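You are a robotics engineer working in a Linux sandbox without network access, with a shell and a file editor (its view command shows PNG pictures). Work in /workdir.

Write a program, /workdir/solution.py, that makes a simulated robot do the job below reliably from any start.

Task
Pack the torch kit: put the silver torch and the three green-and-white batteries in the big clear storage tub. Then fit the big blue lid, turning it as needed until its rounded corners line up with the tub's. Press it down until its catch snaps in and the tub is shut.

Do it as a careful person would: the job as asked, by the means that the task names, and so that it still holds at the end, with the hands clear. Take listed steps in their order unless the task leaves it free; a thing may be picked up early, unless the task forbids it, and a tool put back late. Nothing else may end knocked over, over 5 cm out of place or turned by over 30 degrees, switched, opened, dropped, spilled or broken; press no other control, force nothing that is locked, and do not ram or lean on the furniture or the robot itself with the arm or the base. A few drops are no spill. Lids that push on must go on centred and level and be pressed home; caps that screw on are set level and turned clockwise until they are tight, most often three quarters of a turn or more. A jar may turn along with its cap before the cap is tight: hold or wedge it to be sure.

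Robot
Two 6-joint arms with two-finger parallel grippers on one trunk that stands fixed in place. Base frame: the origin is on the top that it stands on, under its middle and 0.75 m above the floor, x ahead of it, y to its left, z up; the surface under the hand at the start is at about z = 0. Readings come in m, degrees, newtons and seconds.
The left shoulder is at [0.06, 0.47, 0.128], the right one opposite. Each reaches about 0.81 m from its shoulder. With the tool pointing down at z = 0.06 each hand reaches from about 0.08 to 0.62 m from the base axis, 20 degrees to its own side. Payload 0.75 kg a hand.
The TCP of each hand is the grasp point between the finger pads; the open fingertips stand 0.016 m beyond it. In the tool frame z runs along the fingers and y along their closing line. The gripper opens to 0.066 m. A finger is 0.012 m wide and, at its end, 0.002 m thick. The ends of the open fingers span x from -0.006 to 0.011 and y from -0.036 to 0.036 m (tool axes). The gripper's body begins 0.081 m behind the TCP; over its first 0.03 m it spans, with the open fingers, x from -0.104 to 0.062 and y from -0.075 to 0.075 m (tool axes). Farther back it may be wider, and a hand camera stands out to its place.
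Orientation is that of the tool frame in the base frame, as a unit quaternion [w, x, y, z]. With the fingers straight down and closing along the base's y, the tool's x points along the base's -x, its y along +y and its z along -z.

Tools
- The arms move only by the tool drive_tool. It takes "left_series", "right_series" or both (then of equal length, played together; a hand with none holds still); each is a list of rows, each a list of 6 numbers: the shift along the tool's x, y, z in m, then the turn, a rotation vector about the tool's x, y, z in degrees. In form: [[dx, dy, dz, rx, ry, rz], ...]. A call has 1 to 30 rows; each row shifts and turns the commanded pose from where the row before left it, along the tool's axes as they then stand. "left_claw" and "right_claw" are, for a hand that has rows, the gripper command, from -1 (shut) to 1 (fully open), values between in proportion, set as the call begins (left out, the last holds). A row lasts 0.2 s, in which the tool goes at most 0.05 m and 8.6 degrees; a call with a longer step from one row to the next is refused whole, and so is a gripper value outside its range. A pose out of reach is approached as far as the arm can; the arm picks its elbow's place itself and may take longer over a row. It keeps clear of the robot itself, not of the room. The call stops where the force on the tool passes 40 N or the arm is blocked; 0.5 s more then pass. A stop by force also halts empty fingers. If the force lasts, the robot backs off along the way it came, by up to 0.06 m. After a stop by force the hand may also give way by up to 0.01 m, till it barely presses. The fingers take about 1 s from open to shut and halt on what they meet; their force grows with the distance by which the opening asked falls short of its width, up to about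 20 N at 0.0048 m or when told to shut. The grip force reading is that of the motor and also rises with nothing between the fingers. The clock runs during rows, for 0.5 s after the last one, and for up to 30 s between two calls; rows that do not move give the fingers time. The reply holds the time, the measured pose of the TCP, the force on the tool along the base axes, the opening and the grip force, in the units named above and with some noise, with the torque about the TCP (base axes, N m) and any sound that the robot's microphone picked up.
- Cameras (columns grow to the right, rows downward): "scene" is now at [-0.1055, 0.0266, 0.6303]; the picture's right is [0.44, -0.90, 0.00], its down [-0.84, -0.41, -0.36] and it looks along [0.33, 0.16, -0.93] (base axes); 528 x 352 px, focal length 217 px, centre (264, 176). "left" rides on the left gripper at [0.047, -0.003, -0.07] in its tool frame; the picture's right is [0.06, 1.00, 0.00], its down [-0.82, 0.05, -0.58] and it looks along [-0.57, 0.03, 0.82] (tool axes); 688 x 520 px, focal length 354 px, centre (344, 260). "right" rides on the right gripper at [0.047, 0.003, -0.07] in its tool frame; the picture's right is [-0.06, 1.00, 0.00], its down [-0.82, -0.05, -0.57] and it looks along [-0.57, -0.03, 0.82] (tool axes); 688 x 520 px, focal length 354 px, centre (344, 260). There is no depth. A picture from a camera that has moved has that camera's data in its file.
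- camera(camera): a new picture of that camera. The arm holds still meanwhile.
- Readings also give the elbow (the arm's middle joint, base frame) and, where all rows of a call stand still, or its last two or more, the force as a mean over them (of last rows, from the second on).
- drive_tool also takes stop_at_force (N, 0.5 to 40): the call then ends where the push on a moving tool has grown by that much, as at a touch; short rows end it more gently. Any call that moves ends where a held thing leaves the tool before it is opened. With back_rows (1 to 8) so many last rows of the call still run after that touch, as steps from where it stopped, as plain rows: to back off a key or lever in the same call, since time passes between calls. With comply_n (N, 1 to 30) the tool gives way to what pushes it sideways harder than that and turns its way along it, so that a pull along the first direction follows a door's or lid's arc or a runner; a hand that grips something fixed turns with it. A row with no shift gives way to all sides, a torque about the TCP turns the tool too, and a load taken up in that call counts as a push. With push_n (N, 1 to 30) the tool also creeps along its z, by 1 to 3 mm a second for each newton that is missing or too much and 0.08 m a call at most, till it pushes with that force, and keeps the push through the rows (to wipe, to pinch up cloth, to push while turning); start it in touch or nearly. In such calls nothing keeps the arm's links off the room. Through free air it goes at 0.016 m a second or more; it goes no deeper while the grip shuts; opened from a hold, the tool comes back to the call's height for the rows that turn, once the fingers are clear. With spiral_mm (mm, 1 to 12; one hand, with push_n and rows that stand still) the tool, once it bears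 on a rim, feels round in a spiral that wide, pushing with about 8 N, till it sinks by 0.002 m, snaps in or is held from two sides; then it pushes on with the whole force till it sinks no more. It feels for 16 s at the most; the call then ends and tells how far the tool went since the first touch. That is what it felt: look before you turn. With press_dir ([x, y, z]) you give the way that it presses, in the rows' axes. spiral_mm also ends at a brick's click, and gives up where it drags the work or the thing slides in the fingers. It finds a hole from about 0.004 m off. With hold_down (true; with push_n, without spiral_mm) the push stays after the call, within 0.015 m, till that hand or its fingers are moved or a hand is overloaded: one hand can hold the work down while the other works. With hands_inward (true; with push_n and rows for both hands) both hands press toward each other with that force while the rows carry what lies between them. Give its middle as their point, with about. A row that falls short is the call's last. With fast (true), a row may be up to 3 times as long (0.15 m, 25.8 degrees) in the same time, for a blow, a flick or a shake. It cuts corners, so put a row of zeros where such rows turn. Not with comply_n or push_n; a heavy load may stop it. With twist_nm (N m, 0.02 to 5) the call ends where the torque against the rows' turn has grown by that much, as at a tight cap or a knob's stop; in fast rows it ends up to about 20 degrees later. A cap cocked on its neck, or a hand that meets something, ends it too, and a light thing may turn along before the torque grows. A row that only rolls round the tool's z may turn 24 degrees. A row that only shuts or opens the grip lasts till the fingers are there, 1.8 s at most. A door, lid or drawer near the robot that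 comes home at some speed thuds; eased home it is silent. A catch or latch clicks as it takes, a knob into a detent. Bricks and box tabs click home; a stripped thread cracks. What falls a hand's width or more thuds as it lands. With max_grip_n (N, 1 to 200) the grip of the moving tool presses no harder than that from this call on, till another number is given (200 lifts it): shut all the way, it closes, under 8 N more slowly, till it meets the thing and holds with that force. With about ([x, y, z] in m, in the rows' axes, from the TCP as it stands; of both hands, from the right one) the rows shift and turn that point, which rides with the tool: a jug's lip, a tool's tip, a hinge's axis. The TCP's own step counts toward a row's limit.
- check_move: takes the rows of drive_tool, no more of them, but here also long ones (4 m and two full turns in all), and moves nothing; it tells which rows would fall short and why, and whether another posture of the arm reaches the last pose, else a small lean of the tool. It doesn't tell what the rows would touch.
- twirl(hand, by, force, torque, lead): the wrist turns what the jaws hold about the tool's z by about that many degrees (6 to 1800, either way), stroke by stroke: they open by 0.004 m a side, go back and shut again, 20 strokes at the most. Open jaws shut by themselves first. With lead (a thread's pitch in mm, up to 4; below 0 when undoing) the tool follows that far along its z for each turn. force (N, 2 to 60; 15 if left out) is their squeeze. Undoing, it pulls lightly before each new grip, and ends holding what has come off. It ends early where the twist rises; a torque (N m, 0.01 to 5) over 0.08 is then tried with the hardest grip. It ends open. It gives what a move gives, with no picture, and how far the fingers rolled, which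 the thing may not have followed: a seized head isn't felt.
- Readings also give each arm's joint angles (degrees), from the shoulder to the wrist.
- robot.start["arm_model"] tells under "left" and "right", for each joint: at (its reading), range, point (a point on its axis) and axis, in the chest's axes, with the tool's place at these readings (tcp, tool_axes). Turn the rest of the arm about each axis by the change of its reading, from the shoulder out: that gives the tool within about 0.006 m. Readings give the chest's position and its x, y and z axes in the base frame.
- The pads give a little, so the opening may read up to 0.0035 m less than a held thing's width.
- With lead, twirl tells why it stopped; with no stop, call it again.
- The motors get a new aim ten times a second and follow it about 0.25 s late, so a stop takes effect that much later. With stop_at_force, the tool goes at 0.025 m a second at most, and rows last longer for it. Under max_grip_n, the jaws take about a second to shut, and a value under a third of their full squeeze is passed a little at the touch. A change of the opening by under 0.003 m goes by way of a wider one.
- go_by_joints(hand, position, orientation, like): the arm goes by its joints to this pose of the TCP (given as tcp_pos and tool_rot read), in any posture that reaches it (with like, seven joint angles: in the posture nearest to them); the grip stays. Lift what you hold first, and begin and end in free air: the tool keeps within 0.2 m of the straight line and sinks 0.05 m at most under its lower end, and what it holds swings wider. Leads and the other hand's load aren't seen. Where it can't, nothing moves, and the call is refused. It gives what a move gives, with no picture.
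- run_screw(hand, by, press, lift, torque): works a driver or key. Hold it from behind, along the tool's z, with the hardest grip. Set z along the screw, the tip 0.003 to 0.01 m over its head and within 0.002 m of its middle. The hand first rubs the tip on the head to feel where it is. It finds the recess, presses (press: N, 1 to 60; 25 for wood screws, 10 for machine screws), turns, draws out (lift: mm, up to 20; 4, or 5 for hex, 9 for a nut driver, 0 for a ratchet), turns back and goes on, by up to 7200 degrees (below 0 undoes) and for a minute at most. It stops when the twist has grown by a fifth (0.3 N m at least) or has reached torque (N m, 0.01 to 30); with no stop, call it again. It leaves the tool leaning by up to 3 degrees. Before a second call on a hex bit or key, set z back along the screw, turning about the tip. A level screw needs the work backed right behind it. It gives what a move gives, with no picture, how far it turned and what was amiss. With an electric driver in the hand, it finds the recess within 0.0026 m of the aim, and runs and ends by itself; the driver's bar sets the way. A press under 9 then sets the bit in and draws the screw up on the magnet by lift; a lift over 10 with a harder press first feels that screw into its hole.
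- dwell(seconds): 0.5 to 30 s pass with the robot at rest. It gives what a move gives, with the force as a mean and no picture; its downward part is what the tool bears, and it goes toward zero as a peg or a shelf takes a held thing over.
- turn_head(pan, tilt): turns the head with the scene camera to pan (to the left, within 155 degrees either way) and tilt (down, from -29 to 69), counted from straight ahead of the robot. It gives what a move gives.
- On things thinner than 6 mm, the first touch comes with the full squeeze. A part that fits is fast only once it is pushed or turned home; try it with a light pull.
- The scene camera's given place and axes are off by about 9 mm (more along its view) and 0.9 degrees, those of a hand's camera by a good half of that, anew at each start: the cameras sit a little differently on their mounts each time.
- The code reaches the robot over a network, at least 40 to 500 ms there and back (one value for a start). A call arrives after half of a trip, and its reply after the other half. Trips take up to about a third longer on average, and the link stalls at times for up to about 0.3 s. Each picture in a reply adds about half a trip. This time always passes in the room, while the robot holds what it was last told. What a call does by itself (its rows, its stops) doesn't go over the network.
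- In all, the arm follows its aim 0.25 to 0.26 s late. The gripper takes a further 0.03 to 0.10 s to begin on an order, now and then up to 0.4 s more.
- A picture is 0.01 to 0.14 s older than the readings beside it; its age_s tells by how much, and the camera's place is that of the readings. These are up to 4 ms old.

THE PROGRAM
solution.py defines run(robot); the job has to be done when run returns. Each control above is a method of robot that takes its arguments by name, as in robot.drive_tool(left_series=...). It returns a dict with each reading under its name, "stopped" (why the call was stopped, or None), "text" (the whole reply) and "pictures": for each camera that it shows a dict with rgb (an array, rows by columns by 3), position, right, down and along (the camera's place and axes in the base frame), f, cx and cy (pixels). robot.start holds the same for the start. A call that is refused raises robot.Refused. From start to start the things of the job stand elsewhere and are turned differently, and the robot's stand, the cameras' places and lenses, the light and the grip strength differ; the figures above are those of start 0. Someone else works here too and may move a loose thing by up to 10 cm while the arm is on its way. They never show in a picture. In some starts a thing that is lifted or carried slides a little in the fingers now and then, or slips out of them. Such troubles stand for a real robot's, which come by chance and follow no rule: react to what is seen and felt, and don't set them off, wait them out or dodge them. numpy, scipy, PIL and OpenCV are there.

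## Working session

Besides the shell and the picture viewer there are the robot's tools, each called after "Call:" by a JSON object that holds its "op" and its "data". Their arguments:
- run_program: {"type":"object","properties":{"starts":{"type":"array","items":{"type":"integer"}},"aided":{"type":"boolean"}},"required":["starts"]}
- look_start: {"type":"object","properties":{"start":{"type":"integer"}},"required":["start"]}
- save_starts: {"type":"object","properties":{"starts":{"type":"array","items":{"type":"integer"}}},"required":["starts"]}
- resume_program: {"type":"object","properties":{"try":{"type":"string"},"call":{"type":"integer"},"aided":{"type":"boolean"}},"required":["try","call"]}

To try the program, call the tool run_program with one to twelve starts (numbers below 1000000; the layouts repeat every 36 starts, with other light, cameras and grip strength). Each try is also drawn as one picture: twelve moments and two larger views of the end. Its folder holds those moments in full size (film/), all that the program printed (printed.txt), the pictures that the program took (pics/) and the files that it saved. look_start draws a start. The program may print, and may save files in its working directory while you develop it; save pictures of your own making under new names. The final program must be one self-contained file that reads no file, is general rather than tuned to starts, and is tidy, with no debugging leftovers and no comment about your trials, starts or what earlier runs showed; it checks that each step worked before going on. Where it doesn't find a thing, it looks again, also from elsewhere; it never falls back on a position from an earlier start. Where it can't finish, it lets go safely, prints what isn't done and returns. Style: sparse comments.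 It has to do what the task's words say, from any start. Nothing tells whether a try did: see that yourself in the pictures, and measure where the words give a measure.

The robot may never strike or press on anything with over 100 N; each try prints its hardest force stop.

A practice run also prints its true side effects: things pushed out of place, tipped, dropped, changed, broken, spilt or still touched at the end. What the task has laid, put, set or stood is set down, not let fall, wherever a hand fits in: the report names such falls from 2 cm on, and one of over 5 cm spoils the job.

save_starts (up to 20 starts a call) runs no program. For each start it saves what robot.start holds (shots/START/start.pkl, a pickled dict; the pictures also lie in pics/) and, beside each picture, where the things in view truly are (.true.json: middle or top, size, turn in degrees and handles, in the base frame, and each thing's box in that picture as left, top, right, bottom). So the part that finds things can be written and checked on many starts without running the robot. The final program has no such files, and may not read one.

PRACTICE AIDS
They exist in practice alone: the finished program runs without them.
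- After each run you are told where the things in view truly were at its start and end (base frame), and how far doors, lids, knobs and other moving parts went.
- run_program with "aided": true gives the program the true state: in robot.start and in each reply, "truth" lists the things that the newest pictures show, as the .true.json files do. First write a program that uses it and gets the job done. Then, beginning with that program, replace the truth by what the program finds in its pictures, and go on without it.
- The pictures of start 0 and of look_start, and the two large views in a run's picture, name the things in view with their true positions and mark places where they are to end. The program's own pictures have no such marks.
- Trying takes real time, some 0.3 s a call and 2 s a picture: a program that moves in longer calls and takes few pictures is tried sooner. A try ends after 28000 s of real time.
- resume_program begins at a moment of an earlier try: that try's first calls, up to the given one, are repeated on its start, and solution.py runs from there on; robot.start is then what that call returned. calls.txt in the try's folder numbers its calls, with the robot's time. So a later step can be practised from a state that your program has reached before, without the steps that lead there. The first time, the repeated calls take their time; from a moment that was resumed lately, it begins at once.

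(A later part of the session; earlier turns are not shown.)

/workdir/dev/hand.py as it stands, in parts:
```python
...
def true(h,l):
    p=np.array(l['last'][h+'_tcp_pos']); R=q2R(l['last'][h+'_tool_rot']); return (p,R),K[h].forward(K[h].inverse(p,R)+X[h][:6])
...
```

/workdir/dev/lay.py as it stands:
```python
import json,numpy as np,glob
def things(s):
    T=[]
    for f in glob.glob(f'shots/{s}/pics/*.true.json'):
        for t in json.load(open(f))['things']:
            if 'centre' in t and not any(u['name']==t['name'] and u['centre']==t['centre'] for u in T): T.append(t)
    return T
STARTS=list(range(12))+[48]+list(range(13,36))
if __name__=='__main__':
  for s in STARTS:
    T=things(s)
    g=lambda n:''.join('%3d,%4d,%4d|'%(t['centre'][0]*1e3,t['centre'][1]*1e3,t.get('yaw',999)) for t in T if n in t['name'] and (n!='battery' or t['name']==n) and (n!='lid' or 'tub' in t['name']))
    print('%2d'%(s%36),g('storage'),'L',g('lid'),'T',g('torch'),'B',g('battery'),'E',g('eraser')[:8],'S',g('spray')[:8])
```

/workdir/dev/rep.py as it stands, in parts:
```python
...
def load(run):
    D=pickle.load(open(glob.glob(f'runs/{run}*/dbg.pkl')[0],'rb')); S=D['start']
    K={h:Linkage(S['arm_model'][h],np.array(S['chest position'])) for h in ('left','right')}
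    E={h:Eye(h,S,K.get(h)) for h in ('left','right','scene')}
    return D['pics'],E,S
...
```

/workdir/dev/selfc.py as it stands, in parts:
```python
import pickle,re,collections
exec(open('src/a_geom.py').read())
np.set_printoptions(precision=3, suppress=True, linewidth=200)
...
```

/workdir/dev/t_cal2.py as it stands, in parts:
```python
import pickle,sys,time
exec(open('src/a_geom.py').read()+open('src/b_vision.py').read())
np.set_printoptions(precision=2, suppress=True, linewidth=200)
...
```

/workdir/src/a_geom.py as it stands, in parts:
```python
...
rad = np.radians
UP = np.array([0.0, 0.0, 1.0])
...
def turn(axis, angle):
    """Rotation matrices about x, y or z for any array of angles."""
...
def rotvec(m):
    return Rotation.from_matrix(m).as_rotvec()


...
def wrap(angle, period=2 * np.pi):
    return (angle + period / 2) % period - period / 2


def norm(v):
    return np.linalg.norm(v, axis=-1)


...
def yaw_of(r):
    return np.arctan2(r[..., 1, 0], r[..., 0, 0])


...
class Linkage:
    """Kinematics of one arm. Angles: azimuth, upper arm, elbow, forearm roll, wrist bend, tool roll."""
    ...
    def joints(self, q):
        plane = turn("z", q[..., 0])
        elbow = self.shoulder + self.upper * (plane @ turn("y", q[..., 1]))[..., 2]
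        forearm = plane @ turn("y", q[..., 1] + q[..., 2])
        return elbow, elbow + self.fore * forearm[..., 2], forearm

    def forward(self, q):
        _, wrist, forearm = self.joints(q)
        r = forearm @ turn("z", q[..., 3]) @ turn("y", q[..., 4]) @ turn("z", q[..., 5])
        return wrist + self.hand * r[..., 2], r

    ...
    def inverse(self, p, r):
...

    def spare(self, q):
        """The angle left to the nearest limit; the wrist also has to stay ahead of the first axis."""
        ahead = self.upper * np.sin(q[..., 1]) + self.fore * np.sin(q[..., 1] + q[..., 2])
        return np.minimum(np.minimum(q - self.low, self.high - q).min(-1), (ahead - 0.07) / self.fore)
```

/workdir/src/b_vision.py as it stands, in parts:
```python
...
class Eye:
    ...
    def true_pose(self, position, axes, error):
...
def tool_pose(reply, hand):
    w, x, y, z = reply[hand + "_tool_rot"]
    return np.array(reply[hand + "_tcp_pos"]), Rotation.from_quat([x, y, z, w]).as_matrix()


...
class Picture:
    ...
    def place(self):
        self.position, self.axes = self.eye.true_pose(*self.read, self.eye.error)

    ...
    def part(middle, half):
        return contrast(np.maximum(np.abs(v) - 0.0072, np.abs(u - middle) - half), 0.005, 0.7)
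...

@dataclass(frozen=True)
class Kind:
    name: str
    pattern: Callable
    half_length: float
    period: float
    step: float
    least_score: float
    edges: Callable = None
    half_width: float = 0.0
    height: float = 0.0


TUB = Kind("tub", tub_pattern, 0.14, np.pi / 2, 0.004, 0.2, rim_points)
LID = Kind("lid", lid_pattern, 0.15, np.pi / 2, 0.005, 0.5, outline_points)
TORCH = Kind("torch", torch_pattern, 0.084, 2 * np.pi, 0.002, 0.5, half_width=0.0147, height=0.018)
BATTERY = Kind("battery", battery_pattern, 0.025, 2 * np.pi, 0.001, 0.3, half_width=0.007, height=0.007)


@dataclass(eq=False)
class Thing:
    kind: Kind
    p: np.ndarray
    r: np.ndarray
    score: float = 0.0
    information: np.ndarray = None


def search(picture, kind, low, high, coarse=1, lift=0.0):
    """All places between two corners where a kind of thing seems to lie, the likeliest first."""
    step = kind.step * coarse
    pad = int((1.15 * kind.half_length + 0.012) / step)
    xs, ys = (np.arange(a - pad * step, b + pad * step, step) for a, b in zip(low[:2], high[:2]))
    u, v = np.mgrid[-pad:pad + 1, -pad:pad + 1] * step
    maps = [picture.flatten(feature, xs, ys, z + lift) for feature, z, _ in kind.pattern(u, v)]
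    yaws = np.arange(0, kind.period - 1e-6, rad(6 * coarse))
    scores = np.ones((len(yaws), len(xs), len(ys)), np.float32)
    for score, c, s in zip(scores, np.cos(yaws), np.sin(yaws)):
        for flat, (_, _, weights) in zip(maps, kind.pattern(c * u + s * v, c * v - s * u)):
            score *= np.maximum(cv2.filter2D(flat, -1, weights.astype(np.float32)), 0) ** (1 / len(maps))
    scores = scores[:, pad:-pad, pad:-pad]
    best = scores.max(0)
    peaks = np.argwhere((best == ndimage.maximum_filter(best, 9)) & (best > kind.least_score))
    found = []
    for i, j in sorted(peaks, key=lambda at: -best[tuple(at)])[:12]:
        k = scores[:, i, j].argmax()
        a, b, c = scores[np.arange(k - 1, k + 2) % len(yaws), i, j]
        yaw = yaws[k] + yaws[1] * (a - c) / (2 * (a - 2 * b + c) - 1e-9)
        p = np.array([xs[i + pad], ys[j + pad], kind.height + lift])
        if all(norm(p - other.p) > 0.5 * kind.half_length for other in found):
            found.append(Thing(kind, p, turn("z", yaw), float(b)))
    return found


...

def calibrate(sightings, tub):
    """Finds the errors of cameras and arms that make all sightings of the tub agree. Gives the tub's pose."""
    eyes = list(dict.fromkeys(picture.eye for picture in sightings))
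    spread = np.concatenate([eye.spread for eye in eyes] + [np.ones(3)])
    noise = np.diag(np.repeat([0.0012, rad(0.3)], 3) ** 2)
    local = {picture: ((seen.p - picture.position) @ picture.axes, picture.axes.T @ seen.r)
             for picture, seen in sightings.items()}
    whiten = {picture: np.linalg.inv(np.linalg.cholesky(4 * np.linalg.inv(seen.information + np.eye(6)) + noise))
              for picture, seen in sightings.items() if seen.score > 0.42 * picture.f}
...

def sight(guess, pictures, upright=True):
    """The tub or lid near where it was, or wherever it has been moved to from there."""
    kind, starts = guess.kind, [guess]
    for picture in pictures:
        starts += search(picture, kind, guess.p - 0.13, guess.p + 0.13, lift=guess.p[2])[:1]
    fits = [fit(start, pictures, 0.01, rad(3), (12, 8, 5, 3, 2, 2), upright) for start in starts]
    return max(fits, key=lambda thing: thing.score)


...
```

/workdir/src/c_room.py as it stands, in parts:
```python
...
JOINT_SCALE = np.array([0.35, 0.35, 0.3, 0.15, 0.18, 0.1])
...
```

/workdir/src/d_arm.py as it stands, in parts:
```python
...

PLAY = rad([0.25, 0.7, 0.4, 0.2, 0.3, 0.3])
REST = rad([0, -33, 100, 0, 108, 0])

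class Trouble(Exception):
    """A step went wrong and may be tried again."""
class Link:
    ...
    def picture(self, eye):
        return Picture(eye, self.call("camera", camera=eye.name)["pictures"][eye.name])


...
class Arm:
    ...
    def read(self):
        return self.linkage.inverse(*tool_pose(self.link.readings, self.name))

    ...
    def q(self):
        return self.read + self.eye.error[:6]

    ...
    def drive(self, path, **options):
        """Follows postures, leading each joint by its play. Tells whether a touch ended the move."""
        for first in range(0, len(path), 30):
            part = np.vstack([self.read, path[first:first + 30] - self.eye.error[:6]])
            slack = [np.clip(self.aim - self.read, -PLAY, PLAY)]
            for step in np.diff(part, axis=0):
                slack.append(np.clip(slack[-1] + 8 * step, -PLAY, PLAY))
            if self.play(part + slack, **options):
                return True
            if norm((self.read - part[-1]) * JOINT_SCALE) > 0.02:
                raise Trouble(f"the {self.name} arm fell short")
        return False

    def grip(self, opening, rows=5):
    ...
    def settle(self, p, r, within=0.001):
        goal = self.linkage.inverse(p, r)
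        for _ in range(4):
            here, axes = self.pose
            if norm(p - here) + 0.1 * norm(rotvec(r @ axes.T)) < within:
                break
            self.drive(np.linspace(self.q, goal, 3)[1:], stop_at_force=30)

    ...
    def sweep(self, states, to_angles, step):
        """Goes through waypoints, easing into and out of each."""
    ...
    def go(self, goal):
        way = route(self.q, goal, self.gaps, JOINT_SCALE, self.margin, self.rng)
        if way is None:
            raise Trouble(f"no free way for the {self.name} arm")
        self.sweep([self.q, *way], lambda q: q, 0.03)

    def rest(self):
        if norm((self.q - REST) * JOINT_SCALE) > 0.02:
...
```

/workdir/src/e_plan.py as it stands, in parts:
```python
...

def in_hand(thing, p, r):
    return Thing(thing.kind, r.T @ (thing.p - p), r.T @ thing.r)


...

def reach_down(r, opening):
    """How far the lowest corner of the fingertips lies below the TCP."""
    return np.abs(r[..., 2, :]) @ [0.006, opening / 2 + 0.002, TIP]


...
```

```bash
cd /workdir && cat dev/dbg.py dev/rep.py dev/off.py mk.sh; python dev/lay.py; ls runs | tail -5; ls runs/$(ls runs | tail -1) | head -20
```

```text
# ---- diagnostics (development only)
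import pickle as _pk, time as _tm, functools as _ft
np.set_printoptions(precision=1, suppress=True, linewidth=220)
_G={'truth':{},'t0':_tm.time(),'pics':[],'moved':{}}
def _tr(name): return [t for t in _G.get('last',[]) if t['name']==name and (name!='battery' or t['centre'][1]>-0.5)]
_NM={'torch':'torch','battery':'battery','tub':'clear storage tub','lid':'blue tub lid'}
def _err(th):
    c=_tr(_NM[th.kind.name])
    if not c: return 'no truth'
    t=min(c,key=lambda t:norm(np.array(t['centre'][:2])-th.p[:2]))
    dz=t['centre'][2]-{'tub':.054,'lid':.007,'torch':.004,'battery':0}[th.kind.name]
    return '%s at %s err %s yaw %.1f sc %.2f'%(th.kind.name,(th.p*1e3).round(),(th.p-[*t['centre'][:2],dz])*1e3,np.degrees(wrap(yaw_of(th.r)-rad(t['yaw']),min(th.kind.period,np.pi))),th.score)
def _say(*a): print('[%5.1f %4d #%d]'%(_G['link'].readings['time_s'],_tm.time()-_G['t0'],_G.get('n',0)),*a)
_call=Link.call
def _c(self,control,**kw):
    _G['link']=self; _G['n']=_G.get('n',0)+1
    r=_call(self,control,**kw)
    if r.get('truth'): _G['last']=r['truth']
    if 'heard' in r['text']: _say([l for l in r['text'].split('\n') if 'heard' in l])
    if r.get('stopped') and ('as much' not in r['stopped'] or _G.get('verbose')): _say('STOP',r['stopped'][:90])
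    if control=='camera': _G['pics'].append(dict(n=_G['n'],cam=kw['camera'],data=r['pictures'][kw['camera']],truth=r.get('truth'),errors={e.name:e.error.copy() for e in [_G['job'].head]+[a.eye for a in _G['job'].arms]}))
    return r
Link.call=_c
def _wrap(cls,name,after=None,before=None):
    f=getattr(cls,name)
    def g(self,*a,**k):
        if before: before(self,*a,**k)
        r=f(self,*a,**k)
        if after: after(self,r,*a,**k)
        return r
    setattr(cls,name,g)
def _desc(st): r=st.r; return '%s c%.1f lean %d roll %d'%(st.arm.name,st.cost,np.degrees(np.arccos(-r[2,2])),np.degrees(np.arcsin(abs(r[2,1]))))
_wrap(Job,'__init__',lambda s,r,*a:_G.update(job=s))
_wrap(Job,'survey',lambda s,r:_say('survey',_err(s.room.tub),'wall %.3f'%s.room.wall,[(len(c),(c[:,:2].mean(0)*1e3).round()) for c in s.room.clutter]))
_wrap(Job,'calibrate',lambda s,r:_say('calibrated',_err(s.room.tub),'wall %.3f'%s.room.wall,'resid',np.array([norm(t.p-s.room.tub.p)*1e3 for t in s.sightings.values()]),[(np.degrees(a.eye.error[:6]),a.eye.error[6:9]*1e3) for a in s.arms]))
_wrap(Job,'find',lambda s,r,k:_say('find',_err(r)))
_wrap(Job,'find_kit',lambda s,r:_say('kit',[_err(t) for t in s.room.things if t not in s.packed]))
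_wrap(Job,'examine',lambda s,r,t,*a:_say(' examine shift %.1f'%(r*1e3),_err(t)))
_wrap(Job,'choose_grip',lambda s,r,t:_say(' grip',_desc(r.station),'w',r.width,'load',r.load.p*1e3))
_wrap(Job,'take',lambda s,r,g,p,R:_say(' took w %.4f'%g.station.arm.width,'pos-plan',(g.station.arm.pose[0]-p)*1e3,'F',g.station.arm.link.readings[g.station.arm.name+'_ft_force']))
_wrap(Job,'check_tub',lambda s,r,p:_say(' tub moved %.1f'%(r*1e3),_err(s.room.tub)))
_wrap(Job,'set_down',lambda s,r,arm,p,o,t:_say(' laid',_err(t),'pos-plan',(arm.pose[0]-p)*1e3,'lean %d'%np.degrees(np.arccos(-arm.pose[1][2,2]))))
_wrap(Job,'recover',None,lambda s:_say('recover'))
_ag=agreement
def agreement(p,t):
    r=_ag(p,t); _say(' agreement %.2f'%r); return r
_G['plays']=[]
_play=Arm.play
def _p(self,aims,opening=None,**o):
    rec=dict(n=_G.get('n',0)+1,arm=self.name,aims=np.array(aims),before=self.read,aim=self.aim,o=o,opening=opening,err=self.eye.error.copy()); _G['plays'].append(rec)
    try: return _play(self,aims,opening,**o)
    finally: rec.update(after=self.read,F=self.link.readings[self.name+'_ft_force'],w=self.width,t=self.link.readings['time_s'],stopped=self.link.readings['stopped'])
Arm.play=_p
_drive=Arm.drive
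def _d(self,path,**o):
    try: return _drive(self,path,**o)
    except Trouble as t:
        r=_G['plays'][-1]; _say('drive trouble',t,'aim',np.degrees(r['aims'][-1]),'read',np.degrees(r['after']),'rows',len(r['aims'])-1,'pos',self.pose[0]*1e3); raise
Arm.drive=_d
if 'HOOKS' in globals(): HOOKS()
_run=run
def run(robot):
    try: _run(robot)
    finally:
        _say('end')
        if _G.get('save',True): _pk.dump(dict(pics=_G['pics'],plays=_G['plays'],start=robot.start),open('dbg.pkl','wb'))
import pickle,sys,time,glob
exec(''.join(open(f).read() for f in sorted(glob.glob('src/[a-f]_*.py'))))
np.set_printoptions(precision=1, suppress=True, linewidth=220)
def load(run):
    D=pickle.load(open(glob.glob(f'runs/{run}*/dbg.pkl')[0],'rb')); S=D['start']
    K={h:Linkage(S['arm_model'][h],np.array(S['chest position'])) for h in ('left','right')}
    E={h:Eye(h,S,K.get(h)) for h in ('left','right','scene')}
    return D['pics'],E,S
def truth(P,name): return [t for t in P['truth'] if t['name']==name]
import pickle,sys,time,glob
exec(''.join(open(f).read() for f in sorted(glob.glob('src/[a-e]_*.py'))))
sys.path.insert(0,'dev'); from lay import things,STARTS
np.set_printoptions(precision=3, suppress=True, linewidth=200)
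class FakeLink:
    def __init__(s,S): s.readings=dict(S)
def setq(arm,q):
    p,r=arm.linkage.forward(q); x,y,z,w=Rotation.from_matrix(r).as_quat()
    arm.link.readings[arm.name+'_tcp_pos']=p; arm.link.readings[arm.name+'_tool_rot']=[w,x,y,z]
def world(s):
    S=pickle.load(open(f'shots/{s}/start.pkl','rb')); T=things(s)
    link=FakeLink(S); room=Room(); rng=np.random.default_rng(0)
    room.arms=[Arm(h,link,room,rng) for h in('left','right')]
    mk=lambda k,t,z:Thing(k,np.array([*t['centre'][:2],z]),turn('z',rad(t['yaw'])))
    room.wall=0.38 if s%36 in(5,8,12) else 0.43
    for t in T:
        n=t['name']
        if 'storage' in n: room.tub=mk(TUB,t,0)
        if n=='blue tub lid': room.lid=mk(LID,t,0)
        if n=='torch': room.things.append(mk(TORCH,t,.018))
        if n=='battery' and t['centre'][1]>0: room.things.append(mk(BATTERY,t,.007))
        if n=='eraser': room.clutter.append(np.array([[*(np.array(t['centre'])+heading(rad(t['yaw']))*u)[:2],0.003,0.013] for u in np.linspace(-.035,.035,5)]))
        if n=='surface spray bottle': room.clutter.append(np.array([[t['centre'][0]+.01,t['centre'][1],z,r] for z,r in((.03,.045),(.075,.045),(.12,.045),(.18,.065))]))
    if room.lid is None: room.lid=Thing(LID,room.tub.p*[1,1,0]+[0.01,-0.29,0],np.eye(3))
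    for a in room.arms: setq(a,REST); a.margin=0.02
    return room
def desc(st):
    r=st.r; return '%s c%.1f lean%2d roll%2d'%(st.arm.name[0],st.cost,np.degrees(np.arccos(-r[2,2])),np.degrees(np.arcsin(abs(r[2,1]))))
if __name__=='__main__':
  for s in ([int(a) for a in sys.argv[1:]] or STARTS):
    room=world(s); t0=time.time(); out='%2d'%(s%36)
    for th in sorted(room.things,key=lambda t:t.kind is BATTERY):
        G=sorted((g for a in room.arms for g in grips(a,th)),key=lambda g:g.station.cost); best=None; seen=set()
        for g in G:
            key=(g.station.arm.name,g.width,*np.round(g.load.r[:,0],1))
            if key in seen: continue
            seen.add(key)
            if best and g.station.cost>best[0]-0.6 or len(seen)>16: break
            P=places(g.station.arm,g,room.tub.p+TUB_FLOOR*UP,0.014 if th.kind is TORCH else 0.066,[th])
            if P and(not best or g.station.cost+P[0].cost<best[0]): best=(g.station.cost+P[0].cost,g,P[0])
        if best:
            _,g,P=best; out+=' | %s%s > %s'%(desc(g.station),'E' if g.width>.04 else ' ',desc(P)[2:]); n=in_room(g.load,P.p,P.r); th.p,th.r=n.p,n.r
        else: out+=' | NONE (%d grips)'%len(G)
    print(out,'%.0fs'%(time.time()-t0),flush=True)
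#!/bin/bash
cd /workdir; cat src/*.py > solution.py
if [ "$1" != final ]; then cat dev/dbg.py >> solution.py; fi
python -c "import solution" && wc -l solution.py
 0 247,  41, -93| L 173,-270, -90| T 141, 281,  89| B  58, 320,-109|225, 232, 167|156, 462, 139| E 223, 400 S 294, 570
 1 191,  70, -90| L 191,-220, -90| T 231, 256, -16| B  47, 389,   8|309, 468, -41|184, 393,  54| E 241, 450 S 
 2 290,  69, -90| L 290,-221, -90| T 250, 295,-103| B 167, 317,-136|370, 333,-126|196, 455,-127|345,-588, -90|396,-598, -89|369,-635, -93| E 340, 449 S 294, 570
 3 290,-117, -90| L 290,-407, -90| T 239, 113,  95| B 168,  61,-150|295, 214, -78|252, 302,  87| E 340, 263 S 
 4 184,  20, -90| L 184,-270, -90| T 174, 220, -90| B  74, 186,-155|253, 333, -20| -1, 387, 116| E 234, 400 S 294, 570
 5 240,  62, -90| L  T 250, 284,  63| B  96, 374,  59|145, 337, -82|160, 449,  52|295,-588, -90|319,-635, -93|346,-598, -89| E 290, 442 S 244, 570
 6 290, -80, -90| L 290,-370, -90| T 231, 139,  47| B 108, 202, -67|271, 286, 160|170, 259, -30| E 340, 300 S 325, 570
 7 290, 141, -90| L 290,-149, -90| T 317, 338, 178| B 169, 376,-152|296, 456,-167|172, 544,  29| E  S 294, 620
 8 209,  23, -88| L  T 101, 228,  -2| B  41, 334, -16|318, 194, -35|237, 409, 114|295,-638, -90|319,-685, -93|346,-648, -89| E 290, 396 S 242, 518
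 9 207,   8, 176| L 188,-270, -90| T 202, 192, -10| B  51, 336, -51|290, 338,-108|172, 355,-168|345,-588, -90|396,-598, -89|369,-635, -93| E 238, 400 S 294, 570
10 290,-116, -90| L 290,-406, -90| T 246,  54, 171| B 293, 260,-135|216, 132,-160|380, 178,  47| E 340, 264 S 
11 223, 107, 180| L 290,-232, -90| T 190, 288, -15| B 140, 388,  37|341, 261,  -6|264, 434, -53| E 340, 438 S 
12 229,  50,   3| L  T 143, 242, -12| B  69, 345, -12|139, 343, -99|232, 360,   6|295,-638, -90|319,-685, -93|346,-648, -89| E 290, 449 S 238, 512
13 185,  20, -90| L 185,-270, -90| T 173, 197,  13| B  41, 272,  18|153, 427,  67|282, 308,-100| E 235, 400 S 294, 570
14 290, -57, -90| L 290,-347, -90| T 255, 118,   6| B 122, 157, -40|182, 262, 118|216, 337,  59| E 340, 323 S 294, 620
15 256, -30, -90| L 256,-320, -90| T 305, 153, 170| B 180, 214, -66|350, 277, 110|127, 258,-127| E 306, 350 S 294, 520
16 290, -63, -90| L 290,-353, -90| T 280, 137, -90| B 162, 295, 122|379, 180, -62|281, 347, 114| E 340, 317 S 294, 520
17 208,  30,  81| L 290,-264, -90| T 307, 222,  -7| B 186, 279,  40|366, 315, -91|239, 478,  97|345,-638, -90|396,-648, -89|369,-685, -93| E 340, 406 S 294, 520
18 290,  99, -90| L 290,-191, -90| T 249, 258,   2| B 127, 279,  59|221, 326, 126|160, 411, 169| E 340, 479 S 294, 570
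19 229, -83,-178| L 290,-371, -90| T 206,  94,-173| B 296, 255, -82|374, 204, -56|133, 203,  23| E 340, 299 S 
20 244, -58, -99| L 290,-377, -90| T 336, 163,-160| B 133, 161,-117|274, 333,-113|267, 390,-176| E 340, 293 S 294, 570
21 290, -56, -90| L 290,-346, -90| T 323, 157,-130| B 111, 188,   7|243, 360, 100|219, 421, -25|345,-588, -90|396,-598, -89|369,-635, -93| E 340, 324 S 294, 570
22 266, -79, -89| L 290,-345, -90| T 184, 116, 159| B 217, 237,  39|378, 272, 173|240, 385,  -7| E 340, 325 S 294, 570
23 211, -48, -98| L 290,-327, -90| T 250, 205,   2| B 193, 148,   9|371, 278,  -2|276, 310,-152|345,-588, -90|396,-598, -89|369,-635, -93| E 340, 343 S 325, 570
24 290,  32, -90| L 290,-258, -90| T 280, 232, -90| B 263, 441,-115|201, 248, -60|159, 415, 160| E  S 
25 282,  68, -95| L 290,-203, -90| T 312, 293,  -8| B 186, 500, -20|300, 380, 145|147, 410,  29| E  S 
26 230,  20, -90| L 230,-270, -90| T 220, 220, -90| B 156, 185,  93|346, 382,-120|226, 401,-173|345,-588, -90|396,-598, -89|369,-635, -93| E 280, 400 S 294, 570
27 290, -70, -90| L 290,-360, -90| T 312, 150,  70| B 198,  97, -88|266, 355,  45|221, 239, -72| E 340, 310 S 294, 520
28 290, -45, -90| L 290,-335, -90| T 151, 146, 171| B 274, 370,-141|381, 244,  40|312, 425,  21|345,-588, -90|396,-598, -89|369,-635, -93| E 340, 335 S 294, 570
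29 302, -59,  91| L 290,-328, -90| T 314, 108,   1| B 216, 236, 118|343, 215, 156|132, 210, 130| E 340, 342 S 
30 266,  62,  88| L 247,-270, -90| T 149, 225,   2| B 210, 445, 176|329, 297, -66|106, 358,  18|345,-588, -90|396,-598, -89|369,-635, -93| E 297, 400 S 294, 570
31 290, -65, -90| L 290,-355, -90| T 280, 135, -90| B 373, 257,  19|347, 155,-156|375, 320,  82| E 340, 315 S 294, 520
32 290,-101, -90| L 290,-391, -90| T 327,  94,-178| B 379, 169, 152|218, 163,  39|169, 310,-139| E 340, 279 S 
33 290,-139, -90| L 290,-429, -90| T 205,  44,  16| B 123, 229, -84|343, 156, 160|158, 158, 138| E 340, 241 S 
34 290,-163, -90| L 290,-453, -90| T 280,  37, -90| B 148, 127, -88|350, 121,  97|120, 245,  46| E 340, 217 S 294, 520
35 203,  20, -90| L 203,-270, -90| T 279, 219,  23| B 125, 225,  78|154, 421,  37| 81, 384, -94| E 253, 400 S 244, 570
016_start6
017_start2
018_start2
019_start2
019_start6
calls.txt
dbg.pkl
film
film.png
pics
printed.txt
solution.py
```

```bash
cd /workdir && cat > dev/slack.py <<'EOF'
import sys; sys.path.insert(0,'dev')
from rep import *
np.set_printoptions(precision=2, suppress=True, linewidth=220)
def exact(run):
    D=pickle.load(open(glob.glob(f'runs/{run}*/dbg.pkl')[0],'rb')); S=D['start']
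    K={h:Linkage(S['arm_model'][h],np.array(S['chest position'])) for h in ('left','right')}
    cmd={h:tool_pose(S,h) for h in K}; out=[]
    for P in D['plays']:
        h=P['arm']; k=K[h]; p,r=k.forward(P['aims']); 
        T=cmd[h]; dr=T[1]@r[0].T
        ps=T[0]+(p-p[0])@dr.T; rs=dr@r
        cmd[h]=(ps[-1],rs[-1]); qs=k.inverse(ps,rs)
        if P['stopped']: cmd[h]=k.forward(P['after']); continue
        out.append((h,qs,P['before'],P['after'],k))
    return out
if __name__=='__main__':
  for run in sys.argv[1:]:
    print(run)
    for h,qs,b,a,k in exact(run):
        el,wr,_=k.joints(a); p,_=k.forward(a); rr=lambda x:norm((x-k.shoulder)[:2])
        print(h[0],len(qs)-1,'move',np.degrees(a-b).round(),'last',np.degrees(qs[-1]-qs[-min(4,len(qs))]).round(1),'slack',np.degrees(qs[-1]-a),'reach %.2f %.2f'%(rr(wr),rr(p)))
EOF
python dev/slack.py 019_start2 019_start6 | cut -c1-190; cat runs/019_start6/printed.txt | cut -c1-300
```

```text
019_start2
l 11 move [ 37. -25.  14.  -1.   5.  37.] last [ 6.5 -4.6  2.6 -0.   0.9  6.5] slack [-0.95 -0.45  0.37  0.62  0.34 -1.1 ] reach 0.11 0.13
r 8 move [ -1. -25.  20.   1.  -1.  -0.] last [-0.  -7.9  6.4  0.1 -0.2  0.1] slack [ 0.61 -0.59  0.62 -0.06 -0.36  0.71] reach 0.11 0.13
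l 22 move [ -45.   32.  -23.  -20.  -26. -107.] last [-2.3  1.6 -1.2 -1.  -1.3 -5.4] slack [-0.42  0.74 -0.75 -0.23 -0.19 -0.39] reach 0.28 0.36
l 30 move [ -7.   7.  -7.  10.  13. 108.] last [-0.2  0.2 -0.2  0.3  0.4  3. ] slack [ 0.04  0.51 -0.58 -0.15  0.32  0.02] reach 0.32 0.35
l 26 move [-11.  15.  -6.  15.  -8.  88.] last [-0.4  0.5 -0.2  0.5 -0.3  3.3] slack [ 0.07  0.29 -0.41 -0.35 -0.07  0.29] reach 0.40 0.43
l 15 move [-42. -18.  41.  45.  -6. -63.] last [-4.4 -2.   4.3  4.7 -0.6 -6.5] slack [-0.1  -1.48 -0.07 -0.37 -0.26  0.18] reach 0.29 0.32
l 30 move [  2.  -1.  16.  17. -20.  98.] last [ 0.1 -0.   0.7  0.7 -0.9  4.2] slack [-0.03 -1.15  0.19 -0.39 -0.39  0.83] reach 0.25 0.34
l 1 move [-0.  0.  0. -0.  0.  1.] last [-0.5  1.4  0.3 -0.3  0.2  0.7] slack [-0.27  0.12  0.41 -0.48 -0.27  0.38] reach 0.25 0.34
l 21 move [ 44. -20. -15. -69.  -8.  31.] last [ 2.5 -1.  -0.8 -3.8 -0.4  1.7] slack [ 0.31 -0.7  -0.88 -0.37 -0.03  0.05] reach 0.20 0.33
l 26 move [  8.   6.   8. -10.  -9. -87.] last [ 0.3  0.2  0.3 -0.3 -0.4 -3.2] slack [ 0.06  0.46  0.26 -0.39 -0.15 -0.58] reach 0.22 0.34
l 30 move [   2.  -14.    7.  -14.    5. -113.] last [ 0.1 -0.7  0.4 -0.8  0.3 -6.2] slack [ 0.44 -0.58  0.13 -0.71  0.46  0.36] reach 0.16 0.29
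l 2 move [-0. -0.  0. -0.  0. -1.] last [-0.1  0.6 -0.4 -0.3  0.2 -0.7] slack [ 0.57  0.1  -0.3  -0.96  0.35  0.8 ] reach 0.16 0.28
l 30 move [  -5.   -4.   14.   -3.  -28. -112.] last [-0.1 -0.1  0.4 -0.1 -0.8 -3.1] slack [ 0.21 -0.35  0.3  -0.04 -0.29 -0.24] reach 0.13 0.30
l 12 move [ 30.  22.  -4. -54.  26.  41.] last [ 4.6  3.5 -0.6 -8.4  4.2  6.3] slack [ 0.37  0.64 -0.43 -0.19  0.57 -0.07] reach 0.20 0.34
l 30 move [  8.  -5.  -2.  15.  17. 105.] last [ 0.2 -0.2 -0.1  0.4  0.5  2.9] slack [ 0.13 -0.69 -0.51  0.05  0.12  0.09] reach 0.19 0.29
l 16 move [ 13.  -3. -18.   9.  27. -69.] last [ 1.1 -0.2 -1.7  0.9  2.4 -6.4] slack [-0.19 -0.34 -0.76  0.18 -0.05 -0.41] reach 0.21 0.26
l 29 move [  4. -17. -11.  54.  20.  80.] last [ 0.1 -0.5 -0.3  1.6  0.6  2.4] slack [-1.27 -0.03 -0.56  0.7   0.16 -0.82] reach 0.10 0.12
r 30 move [ 65.  52. -35.  10. -38. 130.] last [ 5.3  4.6 -2.6  0.9 -4.6  9.5] slack [ 0.04 -0.21 -0.14  0.8  -0.72  0.33] reach 0.39 0.48
r 2 move [ 1.  1. -0.  1. -2.  3.] last [ 1.2  1.1 -0.6  0.8 -1.5  2.2] slack [ 0.07 -0.02 -0.4   0.85 -0.41 -0.06] reach 0.40 0.49
r 28 move [ 13.  18. -33. -15.  33. -86.] last [ 0.4  0.6 -1.1 -0.5  1.1 -2.8] slack [-0.15 -0.12 -0.62  0.44  0.14 -0.31] reach 0.46 0.50
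r 25 move [  0.  -0.  -4.  -8.   5. -98.] last [-0.  -0.1 -0.1 -0.3  0.1 -3.9] slack [-0.39 -2.57  0.67  0.57 -0.68 -0.29] reach 0.46 0.49
r 18 move [-18. -16.  35.  25. -33. -74.] last [-1.3 -1.2  2.6  1.9 -2.4 -5.5] slack [-0.43 -2.01  0.35  0.91 -0.3  -0.57] reach 0.41 0.49
r 30 move [-11. -17.  16.  14.   7. 110.] last [-0.6 -0.9  0.8  0.7  0.4  6.1] slack [-0.42 -1.37  0.26  0.85  0.23  0.11] reach 0.32 0.39
r 2 move [ 1. -0.  0. -0.  0.  3.] last [ 0.6  0.8 -0.3 -0.4 -0.4  2.2] slack [-0.31 -0.49 -0.05  0.77 -0.23 -0.19] reach 0.32 0.39
r 30 move [ -7.   1.  25.  39. -19.  75.] last [-0.3  0.1  1.1  1.6 -0.8  3.2] slack [ 0.    0.42  0.47  0.93 -0.43 -0.07] reach 0.31 0.41
r 4 move [-2.  3.  1.  0. -5.  3.] last [-2.3  1.5  1.7  0.9 -4.9  3. ] slack [ 0.04  0.22  0.7   1.08 -0.7  -0.23] reach 0.32 0.42
r 21 move [-14. -13.   7.  -1.   4.  77.] last [-0.8 -0.7  0.4 -0.1  0.2  4.3] slack [-0.08 -1.03  0.4   0.56  0.08  0.11] reach 0.26 0.37
r 30 move [-17. -19.  -6. -41.  32. -95.] last [ -2.3  -2.5  -1.   -5.6   4.3 -12.9] slack [ 0.2  -0.48 -0.95 -0.05  0.17 -0.03] reach 0.17 0.21
r 20 move [ -9. -10.  -5. -23.  17. -52.] last [-0.3 -0.3 -0.1 -0.7  0.5 -1.5] slack [ 0.39 -0.13 -0.75 -0.11  0.33  0.14] reach 0.10 0.12
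019_start6
l 20 move [ 51. -43.  33.  -1.   5.  51.] last [ 6.8 -4.3  3.9 -0.4 -0.2  6.4] slack [-1.77 -0.34  0.13  0.84 -0.15 -1.36] reach 0.11 0.13
r 30 move [-25. -44.  41.  20. -14. -13.] last [ -9.4  -6.9   8.1  -4.9   1.6 -12.4] slack [ 0.49 -0.25 -0.04 -0.86  0.33  0.42] reach 0.23 0.29
r 17 move [-39. -28.  31. -19.   6. -51.] last [-1.6 -1.2  1.4 -0.8  0.3 -2.2] slack [ 3.43  0.16  0.01 -1.6   0.39  2.68] reach 0.10 0.12
[ 16.5   14 #3] drive trouble the right arm fell short aim [ -0.2 -33.7 100.4  -0.2 108.3  -0.3] read [ -3.5 -33.9 100.3   0.8 107.8  -2.8] rows 17 pos [ 184.4 -474.7  303.7]
Not done: the right arm fell short
[ 16.5   14 #3] end
```

```bash
cd /workdir && grep -l -i snap runs/*/printed.txt runs/*/calls.txt; for f in $(grep -l -i snap runs/*/printed.txt); do echo == $f; cut -c1-220 $f | tail -32; done; cat dev/e8.py
```

```text
runs/012_start2/printed.txt
== runs/012_start2/printed.txt
   grip lid [0.291, -0.213, 0.007] -90.0 0 [0.0, 0.015] tub [([0.29, 0.069], -90.0)] tcp [ 0.2877 -0.3404  0.0218] w 0.0166 F [1.3, -1.3, 2.4]
   up lid [0.293, -0.218, 0.156] -92.0 1 [0.145, 0.167] tub [([0.29, 0.069], -90.0)] tcp [ 0.2806 -0.3427  0.1698] w 0.016 F [3.5, 1.3, -10.4]
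   over lid [0.289, 0.07, 0.165] -91.0 2 [0.152, 0.179] tub [([0.29, 0.069], -90.0)] tcp [ 0.2795 -0.0571  0.1775] w 0.016 F [-3.8, -16.4, -5.6]
   down lid [0.292, 0.073, 0.147] -91.0 2 [0.133, 0.161] tub [([0.29, 0.069], -90.0)] tcp [ 0.2841 -0.0544  0.1579] w 0.016 F [0.6, 3.0, 5.6]
   down lid [0.289, 0.07, 0.132] -90.0 2 [0.118, 0.145] tub [([0.29, 0.069], -90.0)] tcp [ 0.2835 -0.0577  0.1431] w 0.016 F [-0.5, 2.3, 6.4]
   down lid [0.291, 0.068, 0.124] -90.0 2 [0.111, 0.137] tub [([0.29, 0.069], -90.0)] tcp [ 0.2856 -0.0587  0.1357] w 0.016 F [0.1, 2.4, 4.6]
   down lid [0.291, 0.068, 0.119] -90.0 2 [0.106, 0.132] tub [([0.29, 0.069], -90.0)] tcp [ 0.286  -0.0598  0.1309] w 0.016 F [0.0, 3.3, 5.4]
   down lid [0.292, 0.068, 0.117] -90.0 2 [0.104, 0.13] tub [([0.29, 0.069], -90.0)] tcp [ 0.2864 -0.0598  0.1286] w 0.016 F [0.4, 2.6, 6.8]
   down lid [0.292, 0.068, 0.112] -90.0 1 [0.101, 0.124] tub [([0.29, 0.069], -90.0)] tcp [ 0.2866 -0.0593  0.1235] w 0.0162 F [0.2, 3.2, 6.2]
   down lid [0.292, 0.069, 0.11] -89.0 2 [0.098, 0.122] tub [([0.29, 0.069], -90.0)] tcp [ 0.287  -0.0583  0.12  ] w 0.0162 F [2.2, 5.8, 8.7]
   down lid [0.292, 0.07, 0.111] -89.0 2 [0.098, 0.124] tub [([0.29, 0.069], -90.0)] tcp [ 0.2876 -0.0576  0.1201] w 0.0162 F [-0.1, 1.7, 9.7]
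   open lid [0.291, 0.075, 0.109] -88.0 1 [0.098, 0.119] tub [([0.29, 0.072], -90.0)] tcp [ 0.2879 -0.0585  0.1179] w 0.0329 F [-0.5, 2.1, 8.6]
   >> ['heard: snap']
   released lid [0.29, 0.072, 0.107] -89.0 0 [0.1, 0.114] tub [([0.291, 0.072], -90.0)] tcp [ 0.286  -0.0621  0.1532] w 0.0333 F [1.1, -1.0, -9.2]
   touch lid [0.291, 0.073, 0.107] -89.0 0 [0.1, 0.114] tub [([0.291, 0.074], -90.0)] tcp [0.2838 0.0616 0.1257] w 0.0024 F [-9.4, -19.5, -7.0]
   press lid [0.291, 0.073, 0.107] -89.0 0 [0.1, 0.114] tub [([0.291, 0.074], -90.0)] tcp [0.2834 0.0608 0.126 ] w 0.0024 F [-6.3, -17.4, -1.3]
   press lid [0.291, 0.073, 0.107] -89.0 0 [0.1, 0.114] tub [([0.291, 0.074], -90.0)] tcp [0.2843 0.063  0.125 ] w 0.0024 F [2.5, 5.5, 6.5]
   press lid [0.291, 0.075, 0.107] -89.0 0 [0.1, 0.114] tub [([0.291, 0.075], -90.0)] tcp [0.2846 0.064  0.124 ] w 0.0026 F [8.1, 15.3, 17.2]
   press lid [0.291, 0.075, 0.107] -89.0 0 [0.1, 0.114] tub [([0.292, 0.075], -90.0)] tcp [0.2847 0.0643 0.1239] w 0.0025 F [7.5, 15.2, 18.4]
   press lid [0.292, 0.075, 0.107] -89.0 0 [0.1, 0.114] tub [([0.292, 0.076], -90.0)] tcp [0.2848 0.0645 0.1239] w 0.0025 F [5.4, 13.9, 20.4]
   press lid [0.292, 0.076, 0.107] -89.0 0 [0.1, 0.114] tub [([0.292, 0.077], -90.0)] tcp [0.2854 0.0659 0.124 ] w 0.0025 F [5.1, 11.9, 23.7]
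   press lid [0.293, 0.078, 0.107] -89.0 0 [0.1, 0.114] tub [([0.293, 0.078], -90.0)] tcp [0.2859 0.0671 0.1241] w 0.0026 F [5.3, 11.8, 26.3]
   press lid [0.293, 0.079, 0.107] -89.0 0 [0.1, 0.114] tub [([0.293, 0.079], -90.0)] tcp [0.2862 0.0675 0.1238] w 0.0024 F [6.8, 12.3, 29.2]
   press lid [0.294, 0.08, 0.107] -89.0 0 [0.1, 0.114] tub [([0.294, 0.081], -90.0)] tcp [0.2868 0.0691 0.1238] w 0.0024 F [5.5, 13.4, 33.6]
   press lid [0.294, 0.082, 0.107] -89.0 0 [0.1, 0.114] tub [([0.294, 0.082], -90.0)] tcp [0.2871 0.0707 0.1239] w 0.0023 F [6.1, 13.8, 35.7]
   end lid [0.292, 0.076, 0.107] -88.0 0 [0.1, 0.114] tub [([0.292, 0.076], -90.0)] tcp [0.2841 0.0602 0.1562] w 0.0026 F [-9.2, -22.7, -6.7]
def run(robot):
    x=X(robot)
    h='right'
    def tr(tag=''):
        r=x.last
        t=[t for t in r['truth'] if t['name']=='blue tub lid'][0]
        u=[t for t in r['truth'] if t['name']=='clear storage tub'][0]
        mp,mR=x.pose(h)
        if tag: print('  ',tag,'d',np.round((np.array(t['centre'])-u['centre'])[:2]*1e3),'z',t['centre'][2],'dyaw',t['yaw']-u['yaw'],'tilt',t['tilt'],t['foot_top_z'],'tub',u['centre'][:2],u['tilt'],'tcpz',mp[2],'w',x.last[h+'_width'],'F',r[h+'_ft_force'])
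        return t,u
    x.mute=True
    for z in (0.135,0.128,0.124):
        t,u=tr()
        dy=(u['yaw']+OFF[2]-t['yaw']+45)%90-45
        Rz=Rot.from_euler('z',dy,degrees=True).as_matrix()
        c=np.array(t['centre']); p,R=x.cmd[h]
        x.move(h,np.array([u['centre'][0]+OFF[0],u['centre'][1]+OFF[1],z])+Rz@(p-c),Rz@R,step=0.005,hold=3)
    tr('above')
    for i in range(6):
        x.rel(h,[0,0,-0.003],step=0.002); t,u=tr('down')
        if x.pose(h)[0][2]<0.1255: break
    x.rel(h,[0,0,0.004],hold=5,right_claw=-0.1); tr('open')
    x.rel(h,[0,0,0.06],step=0.01)
    t,u=tr('released'); x.cam('left'); x.cam('scene')
    x.move(h,[t['centre'][0],t['centre'][1]-0.01,0.19],ori(0,0,-22),right_claw=-0.9)
    x.rel(h,[0,0,-0.035],step=0.005); tr('over')
    for i in range(14):
        r=x.rel(h,[0,0,-0.005],step=0.002)
        tr('press')
        if r['stopped'] or r[h+'_ft_force'][2]>28: break
    x.rel(h,[0,0,0.08])
    tr('end')
    x.save()
```

```bash
cd /workdir && python - <<'EOF'
import re
def sub(f,a,b,cnt=1):
    s=open(f).read(); assert a in s,(f,a[:60]); open(f,'w').write(s.replace(a,b,cnt))
sub('src/a_geom.py','''    def spare(self, q):
        """The angle left to the nearest limit; the wrist also has to stay ahead of the first axis."""
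        ahead = self.upper * np.sin(q[..., 1]) + self.fore * np.sin(q[..., 1] + q[..., 2])
        return np.minimum(np.minimum(q - self.low, self.high - q).min(-1), (ahead - 0.07) / self.fore)
''','''    def stretch(self, q):
        """How far the wrist stands ahead of the first axis."""
        return self.upper * np.sin(q[..., 1]) + self.fore * np.sin(q[..., 1] + q[..., 2])

    def spare(self, q):
        """The angle left to the nearest limit."""
        return np.minimum(np.minimum(q - self.low, self.high - q).min(-1), (self.stretch(q) - 0.07) / self.fore)
''')
sub('src/d_arm.py','''PLAY = rad([0.25, 0.7, 0.4, 0.2, 0.3, 0.3])
''','''# A joint stays behind its aim by its friction; the upper arm's friction and sag grow per metre of stretch.
PLAY, STRETCH_PLAY, STRETCH_SAG = rad([0.25, 0.2, 0.45, 0.2, 0.3, 0.3]), rad(2.2), rad(-4.0)
UPPER_ARM = np.eye(6)[1]
''')
sub('src/d_arm.py','''            slack = [np.clip(self.aim - self.read, -PLAY, PLAY)]
            for step in np.diff(part, axis=0):
                slack.append(np.clip(slack[-1] + 8 * step, -PLAY, PLAY))
            if self.play(part + slack, **options):
                return True
            if norm((self.read - part[-1]) * JOINT_SCALE) > 0.02:
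                raise Trouble(f"the {self.name} arm fell short")
        return False
''','''            stretch = self.linkage.stretch(part)[:, None] * UPPER_ARM
            sag, plays = STRETCH_SAG * stretch, PLAY + STRETCH_PLAY * stretch
            slack = [np.clip(self.aim - self.read - sag[0], -plays[0], plays[0])]
            for step, play in zip(np.diff(part, axis=0), plays[1:]):
                slack.append(np.clip(slack[-1] + 8 * step, -play, play))
            if self.play(part + sag + slack, **options):
                return True
            if self.miss(*self.linkage.forward(part[-1] + self.eye.error[:6])) > 0.04:
                raise Trouble(f"the {self.name} arm fell short")
        return False

    def miss(self, p, r):
        here, axes = self.pose
        return norm(p - here) + 0.1 * norm(rotvec(r @ axes.T))
''')
sub('src/d_arm.py','''            here, axes = self.pose
            if norm(p - here) + 0.1 * norm(rotvec(r @ axes.T)) < within:
                break
''','''            if self.miss(p, r) < within:
                break
''')
sub('src/d_arm.py','''        self.sweep([self.q, *way], lambda q: q, 0.03)

''','''        self.sweep([self.q, *way], lambda q: q, 0.025 if self.load else 0.036)

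    def rise(self, height):
        """Goes straight up towards a height, as far as there is room."""
        p, r = self.pose
        path = self.linkage.inverse(p + np.arange(0, max(height - p[2], 0.001), 0.012)[:, None] * UP, r)
        gaps = self.gaps(path)
        free = np.cumprod((gaps > np.minimum(gaps[0] - 0.003, self.margin)).all(1)).astype(bool)
        self.drive(path[free][1:])

''')
s=open('src/b_vision.py').read()
a=s.index('def calibrate(sightings, tub):'); b=s.index('def sight(guess, pictures')
s=s[:a]+'''@dataclass
class Sighting:
    picture: Picture
    seen: Thing
    tub: Thing

    @property
    def sound(self):
        return self.seen.score > 0.42 * self.picture.f


def calibrate(sightings):
    """Finds the errors of cameras and arms, and the places of the tub, that make all its sightings agree."""
    eyes = list(dict.fromkeys(each.picture.eye for each in sightings))
    tubs = list(dict.fromkeys(each.tub for each in sightings))
    spread, count = np.concatenate([eye.spread for eye in eyes] + [np.ones(3 * len(tubs))]), 12 * len(eyes)
    first = np.concatenate([eye.error for eye in eyes] + [[*tub.p[:2], yaw_of(tub.r)] for tub in tubs]) / spread
    noise = np.diag(np.repeat([0.0012, rad(0.3)], 3) ** 2)
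    local = [relative(each.seen, each.picture.position, each.picture.axes) for each in sightings]
    whiten = [np.linalg.inv(np.linalg.cholesky(4 * np.linalg.inv(each.seen.information + np.eye(6)) + noise))
              for each in sightings]

    def unpack(scaled):
        x = scaled * spread
        return dict(zip(eyes, x[:count].reshape(-1, 12))), dict(zip(tubs, x[count:].reshape(-1, 3)))

    def misses(scaled):
        errors, places = unpack(scaled)
        out = [scaled[:count], (scaled - first)[count:]]
        for each, tub, weights in zip(sightings, local, whiten):
            eye, (x, y, yaw) = each.picture.eye, places[each.tub]
            seen = absolute(tub, *eye.true_pose(*each.picture.read, errors[eye]))
            miss = weights @ [*seen.p - [x, y, 0], -seen.r[1, 2], seen.r[0, 2], wrap(yaw_of(seen.r) - yaw, TUB.period)]
            out.append(each.sound * miss / (1 + miss @ miss / 9) ** 0.3)
        return np.concatenate(out)

    errors, places = unpack(optimize.least_squares(misses, first, x_scale="jac", ftol=1e-5).x)
    for eye, error in errors.items():
        eye.error = error
    for tub, (x, y, yaw) in places.items():
        tub.p, tub.r = np.array([x, y, 0.0]), turn("z", yaw)
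    for each, tub in zip(sightings, local):
        each.picture.place()
        each.seen = absolute(tub, each.picture.position, each.picture.axes)


'''+s[b:]
s=s.replace('''def search(picture, kind, low''','''def relative(thing, p, r):
    return replace(thing, p=r.T @ (thing.p - p), r=r.T @ thing.r)


def absolute(thing, p, r):
    return replace(thing, p=p + r @ thing.p, r=r @ thing.r)


def search(picture, kind, low''',1)
open('src/b_vision.py','w').write(s)
s=open('src/e_plan.py').read()
a=s.index('def in_hand('); b=s.index('def reach_down')
s=(s[:a]+s[b:]).replace('in_hand(','relative(')
open('src/e_plan.py','w').write(s)
EOF
sed -i 's/in_room(/absolute(/g' dev/off.py; ls shots/2/pics shots/9/pics
```

```text
shots/2/pics:
000_left.json
000_left.png
000_left.true.json
000_right.json
000_right.png
000_right.true.json
000_scene.json
000_scene.png
000_scene.true.json

shots/9/pics:
000_left.json
000_left.png
000_left.true.json
000_right.json
000_right.png
000_right.true.json
000_scene.json
000_scene.png
000_scene.true.json
```

```bash
cd /workdir && cat dev/crop.py dev/mont.py; python - <<'EOF'
import json,glob
for f in sorted(glob.glob('shots/*/pics/*.true.json')):
    T=json.load(open(f)); T=T if isinstance(T,list) else T.get('things',T)
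    b=[t for t in T if t['name']=='battery' and t['centre'][1]<-0.5]
    if b: print(f,[t.get('box') for t in b],[t['centre'] for t in b][:1])
EOF
```

```text
import sys, cv2, numpy as np
# crop.py out  file x0 y0 x1 y1 scale gamma [file ...]
a=sys.argv[2:]; ims=[]
while a:
    f,x0,y0,x1,y1,sc,g=a[:7]; a=a[7:]
    im=cv2.imread(f)[int(y0):int(y1),int(x0):int(x1)]
    im=(255*(im/255.)**float(g)).astype(np.uint8)
    ims.append(cv2.resize(im,None,fx=float(sc),fy=float(sc),interpolation=cv2.INTER_CUBIC))
H=max(i.shape[0] for i in ims)
cv2.imwrite(sys.argv[1],np.hstack([cv2.copyMakeBorder(i,0,H-i.shape[0],0,4,0) for i in ims]))
import sys, cv2, numpy as np, os
# usage: mont.py out cols scale files...
out,cols,sc=sys.argv[1],int(sys.argv[2]),float(sys.argv[3])
ims=[]
for f in sys.argv[4:]:
    im=cv2.imread(f); im=cv2.resize(im,None,fx=sc,fy=sc,interpolation=cv2.INTER_AREA if sc<1 else cv2.INTER_CUBIC)
    cv2.putText(im,os.path.basename(f)[:-4],(4,16),0,0.5,(0,255,255),1); ims.append(im)
H=max(i.shape[0] for i in ims);W=max(i.shape[1] for i in ims)
ims=[cv2.copyMakeBorder(i,0,H-i.shape[0],0,W-i.shape[1],0) for i in ims]
while len(ims)%cols: ims.append(np.zeros_like(ims[0]))
cv2.imwrite(out,np.vstack([np.hstack(ims[i:i+cols]) for i in range(0,len(ims),cols)]))
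shots/17/pics/000_left.true.json [None, None, None] [[0.345, -0.638, 0.011]]
shots/17/pics/000_right.true.json [[150, 134, 202, 150], [158, 180, 206, 196], [133, 160, 167, 174]] [[0.345, -0.638, 0.011]]
shots/17/pics/000_scene.true.json [[493, 201, 514, 208], [492, 188, 512, 195], [507, 197, 525, 205]] [[0.345, -0.638, 0.011]]
shots/2/pics/000_left.true.json [None, None, None] [[0.345, -0.588, 0.011]]
shots/2/pics/000_right.true.json [[229, 122, 278, 143], [235, 170, 281, 189], [213, 153, 243, 168]] [[0.345, -0.588, 0.011]]
shots/2/pics/000_scene.true.json [[487, 201, 508, 210], [489, 188, 510, 197], [502, 199, 519, 208]] [[0.345, -0.588, 0.011]]
shots/21/pics/000_left.true.json [None, None, None] [[0.345, -0.588, 0.011]]
shots/21/pics/000_right.true.json [[207, 115, 258, 133], [212, 164, 258, 180], [191, 143, 220, 157]] [[0.345, -0.588, 0.011]]
shots/21/pics/000_scene.true.json [[440, 179, 459, 184], [438, 167, 455, 171], [452, 173, 467, 179]] [[0.345, -0.588, 0.011]]
shots/23/pics/000_left.true.json [None, None, None] [[0.345, -0.588, 0.011]]
shots/23/pics/000_right.true.json [[233, 119, 282, 134], [233, 167, 278, 180], [215, 142, 243, 157]] [[0.345, -0.588, 0.011]]
shots/23/pics/000_scene.true.json [[407, 142, 424, 148], [403, 130, 419, 136], [417, 135, 430, 140]] [[0.345, -0.588, 0.011]]
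shots/26/pics/000_left.true.json [None, None, None] [[0.345, -0.588, 0.011]]
shots/26/pics/000_right.true.json [[219, 111, 269, 127], [221, 160, 267, 174], [201, 137, 231, 151]] [[0.345, -0.588, 0.011]]
shots/26/pics/000_scene.true.json [[444, 183, 461, 188], [442, 171, 459, 176], [455, 178, 470, 184]] [[0.345, -0.588, 0.011]]
shots/28/pics/000_left.true.json [None, None, None] [[0.345, -0.588, 0.011]]
shots/28/pics/000_right.true.json [[203, 121, 253, 137], [207, 169, 253, 184], [187, 148, 216, 161]] [[0.345, -0.588, 0.011]]
shots/28/pics/000_scene.true.json [[438, 177, 456, 182], [437, 165, 454, 170], [450, 172, 464, 178]] [[0.345, -0.588, 0.011]]
shots/30/pics/000_left.true.json [None, None, None] [[0.345, -0.588, 0.011]]
shots/30/pics/000_right.true.json [[198, 105, 250, 121], [201, 154, 249, 169], [181, 131, 211, 146]] [[0.345, -0.588, 0.011]]
shots/30/pics/000_scene.true.json [[448, 142, 467, 147], [446, 129, 464, 134], [460, 136, 476, 141]] [[0.345, -0.588, 0.011]]
shots/48/pics/000_left.true.json [None, None, None] [[0.295, -0.638, 0.011]]
shots/48/pics/000_right.true.json [[315, 123, 364, 140], [300, 149, 321, 163], [310, 171, 355, 186]] [[0.295, -0.638, 0.011]]
shots/48/pics/000_scene.true.json [[474, 168, 495, 174], [487, 162, 504, 168], [473, 154, 493, 159]] [[0.295, -0.638, 0.011]]
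shots/5/pics/000_left.true.json [None, None, None] [[0.295, -0.588, 0.011]]
shots/5/pics/000_right.true.json [[355, 135, 405, 152], [342, 162, 360, 176], [349, 182, 394, 198]] [[0.295, -0.588, 0.011]]
shots/5/pics/000_scene.true.json [None, None, None] [[0.295, -0.588, 0.011]]
shots/8/pics/000_left.true.json [None, None, None] [[0.295, -0.638, 0.011]]
shots/8/pics/000_right.true.json [[328, 150, 374, 165], [314, 174, 333, 187], [323, 194, 366, 208]] [[0.295, -0.638, 0.011]]
shots/8/pics/000_scene.true.json [None, None, None] [[0.295, -0.638, 0.011]]
shots/84/pics/000_left.true.json [None, None, None] [[0.295, -0.638, 0.011]]
shots/84/pics/000_right.true.json [[310, 121, 359, 137], [295, 147, 316, 161], [305, 168, 350, 183]] [[0.295, -0.638, 0.011]]
shots/84/pics/000_scene.true.json [[502, 238, 525, 247], [516, 234, 528, 241], [500, 223, 522, 231]] [[0.295, -0.638, 0.011]]
shots/9/pics/000_left.true.json [None, None, None] [[0.345, -0.588, 0.011]]
shots/9/pics/000_right.true.json [[225, 127, 275, 144], [229, 174, 275, 190], [209, 154, 238, 167]] [[0.345, -0.588, 0.011]]
shots/9/pics/000_scene.true.json [None, None, None] [[0.345, -0.588, 0.011]]
```

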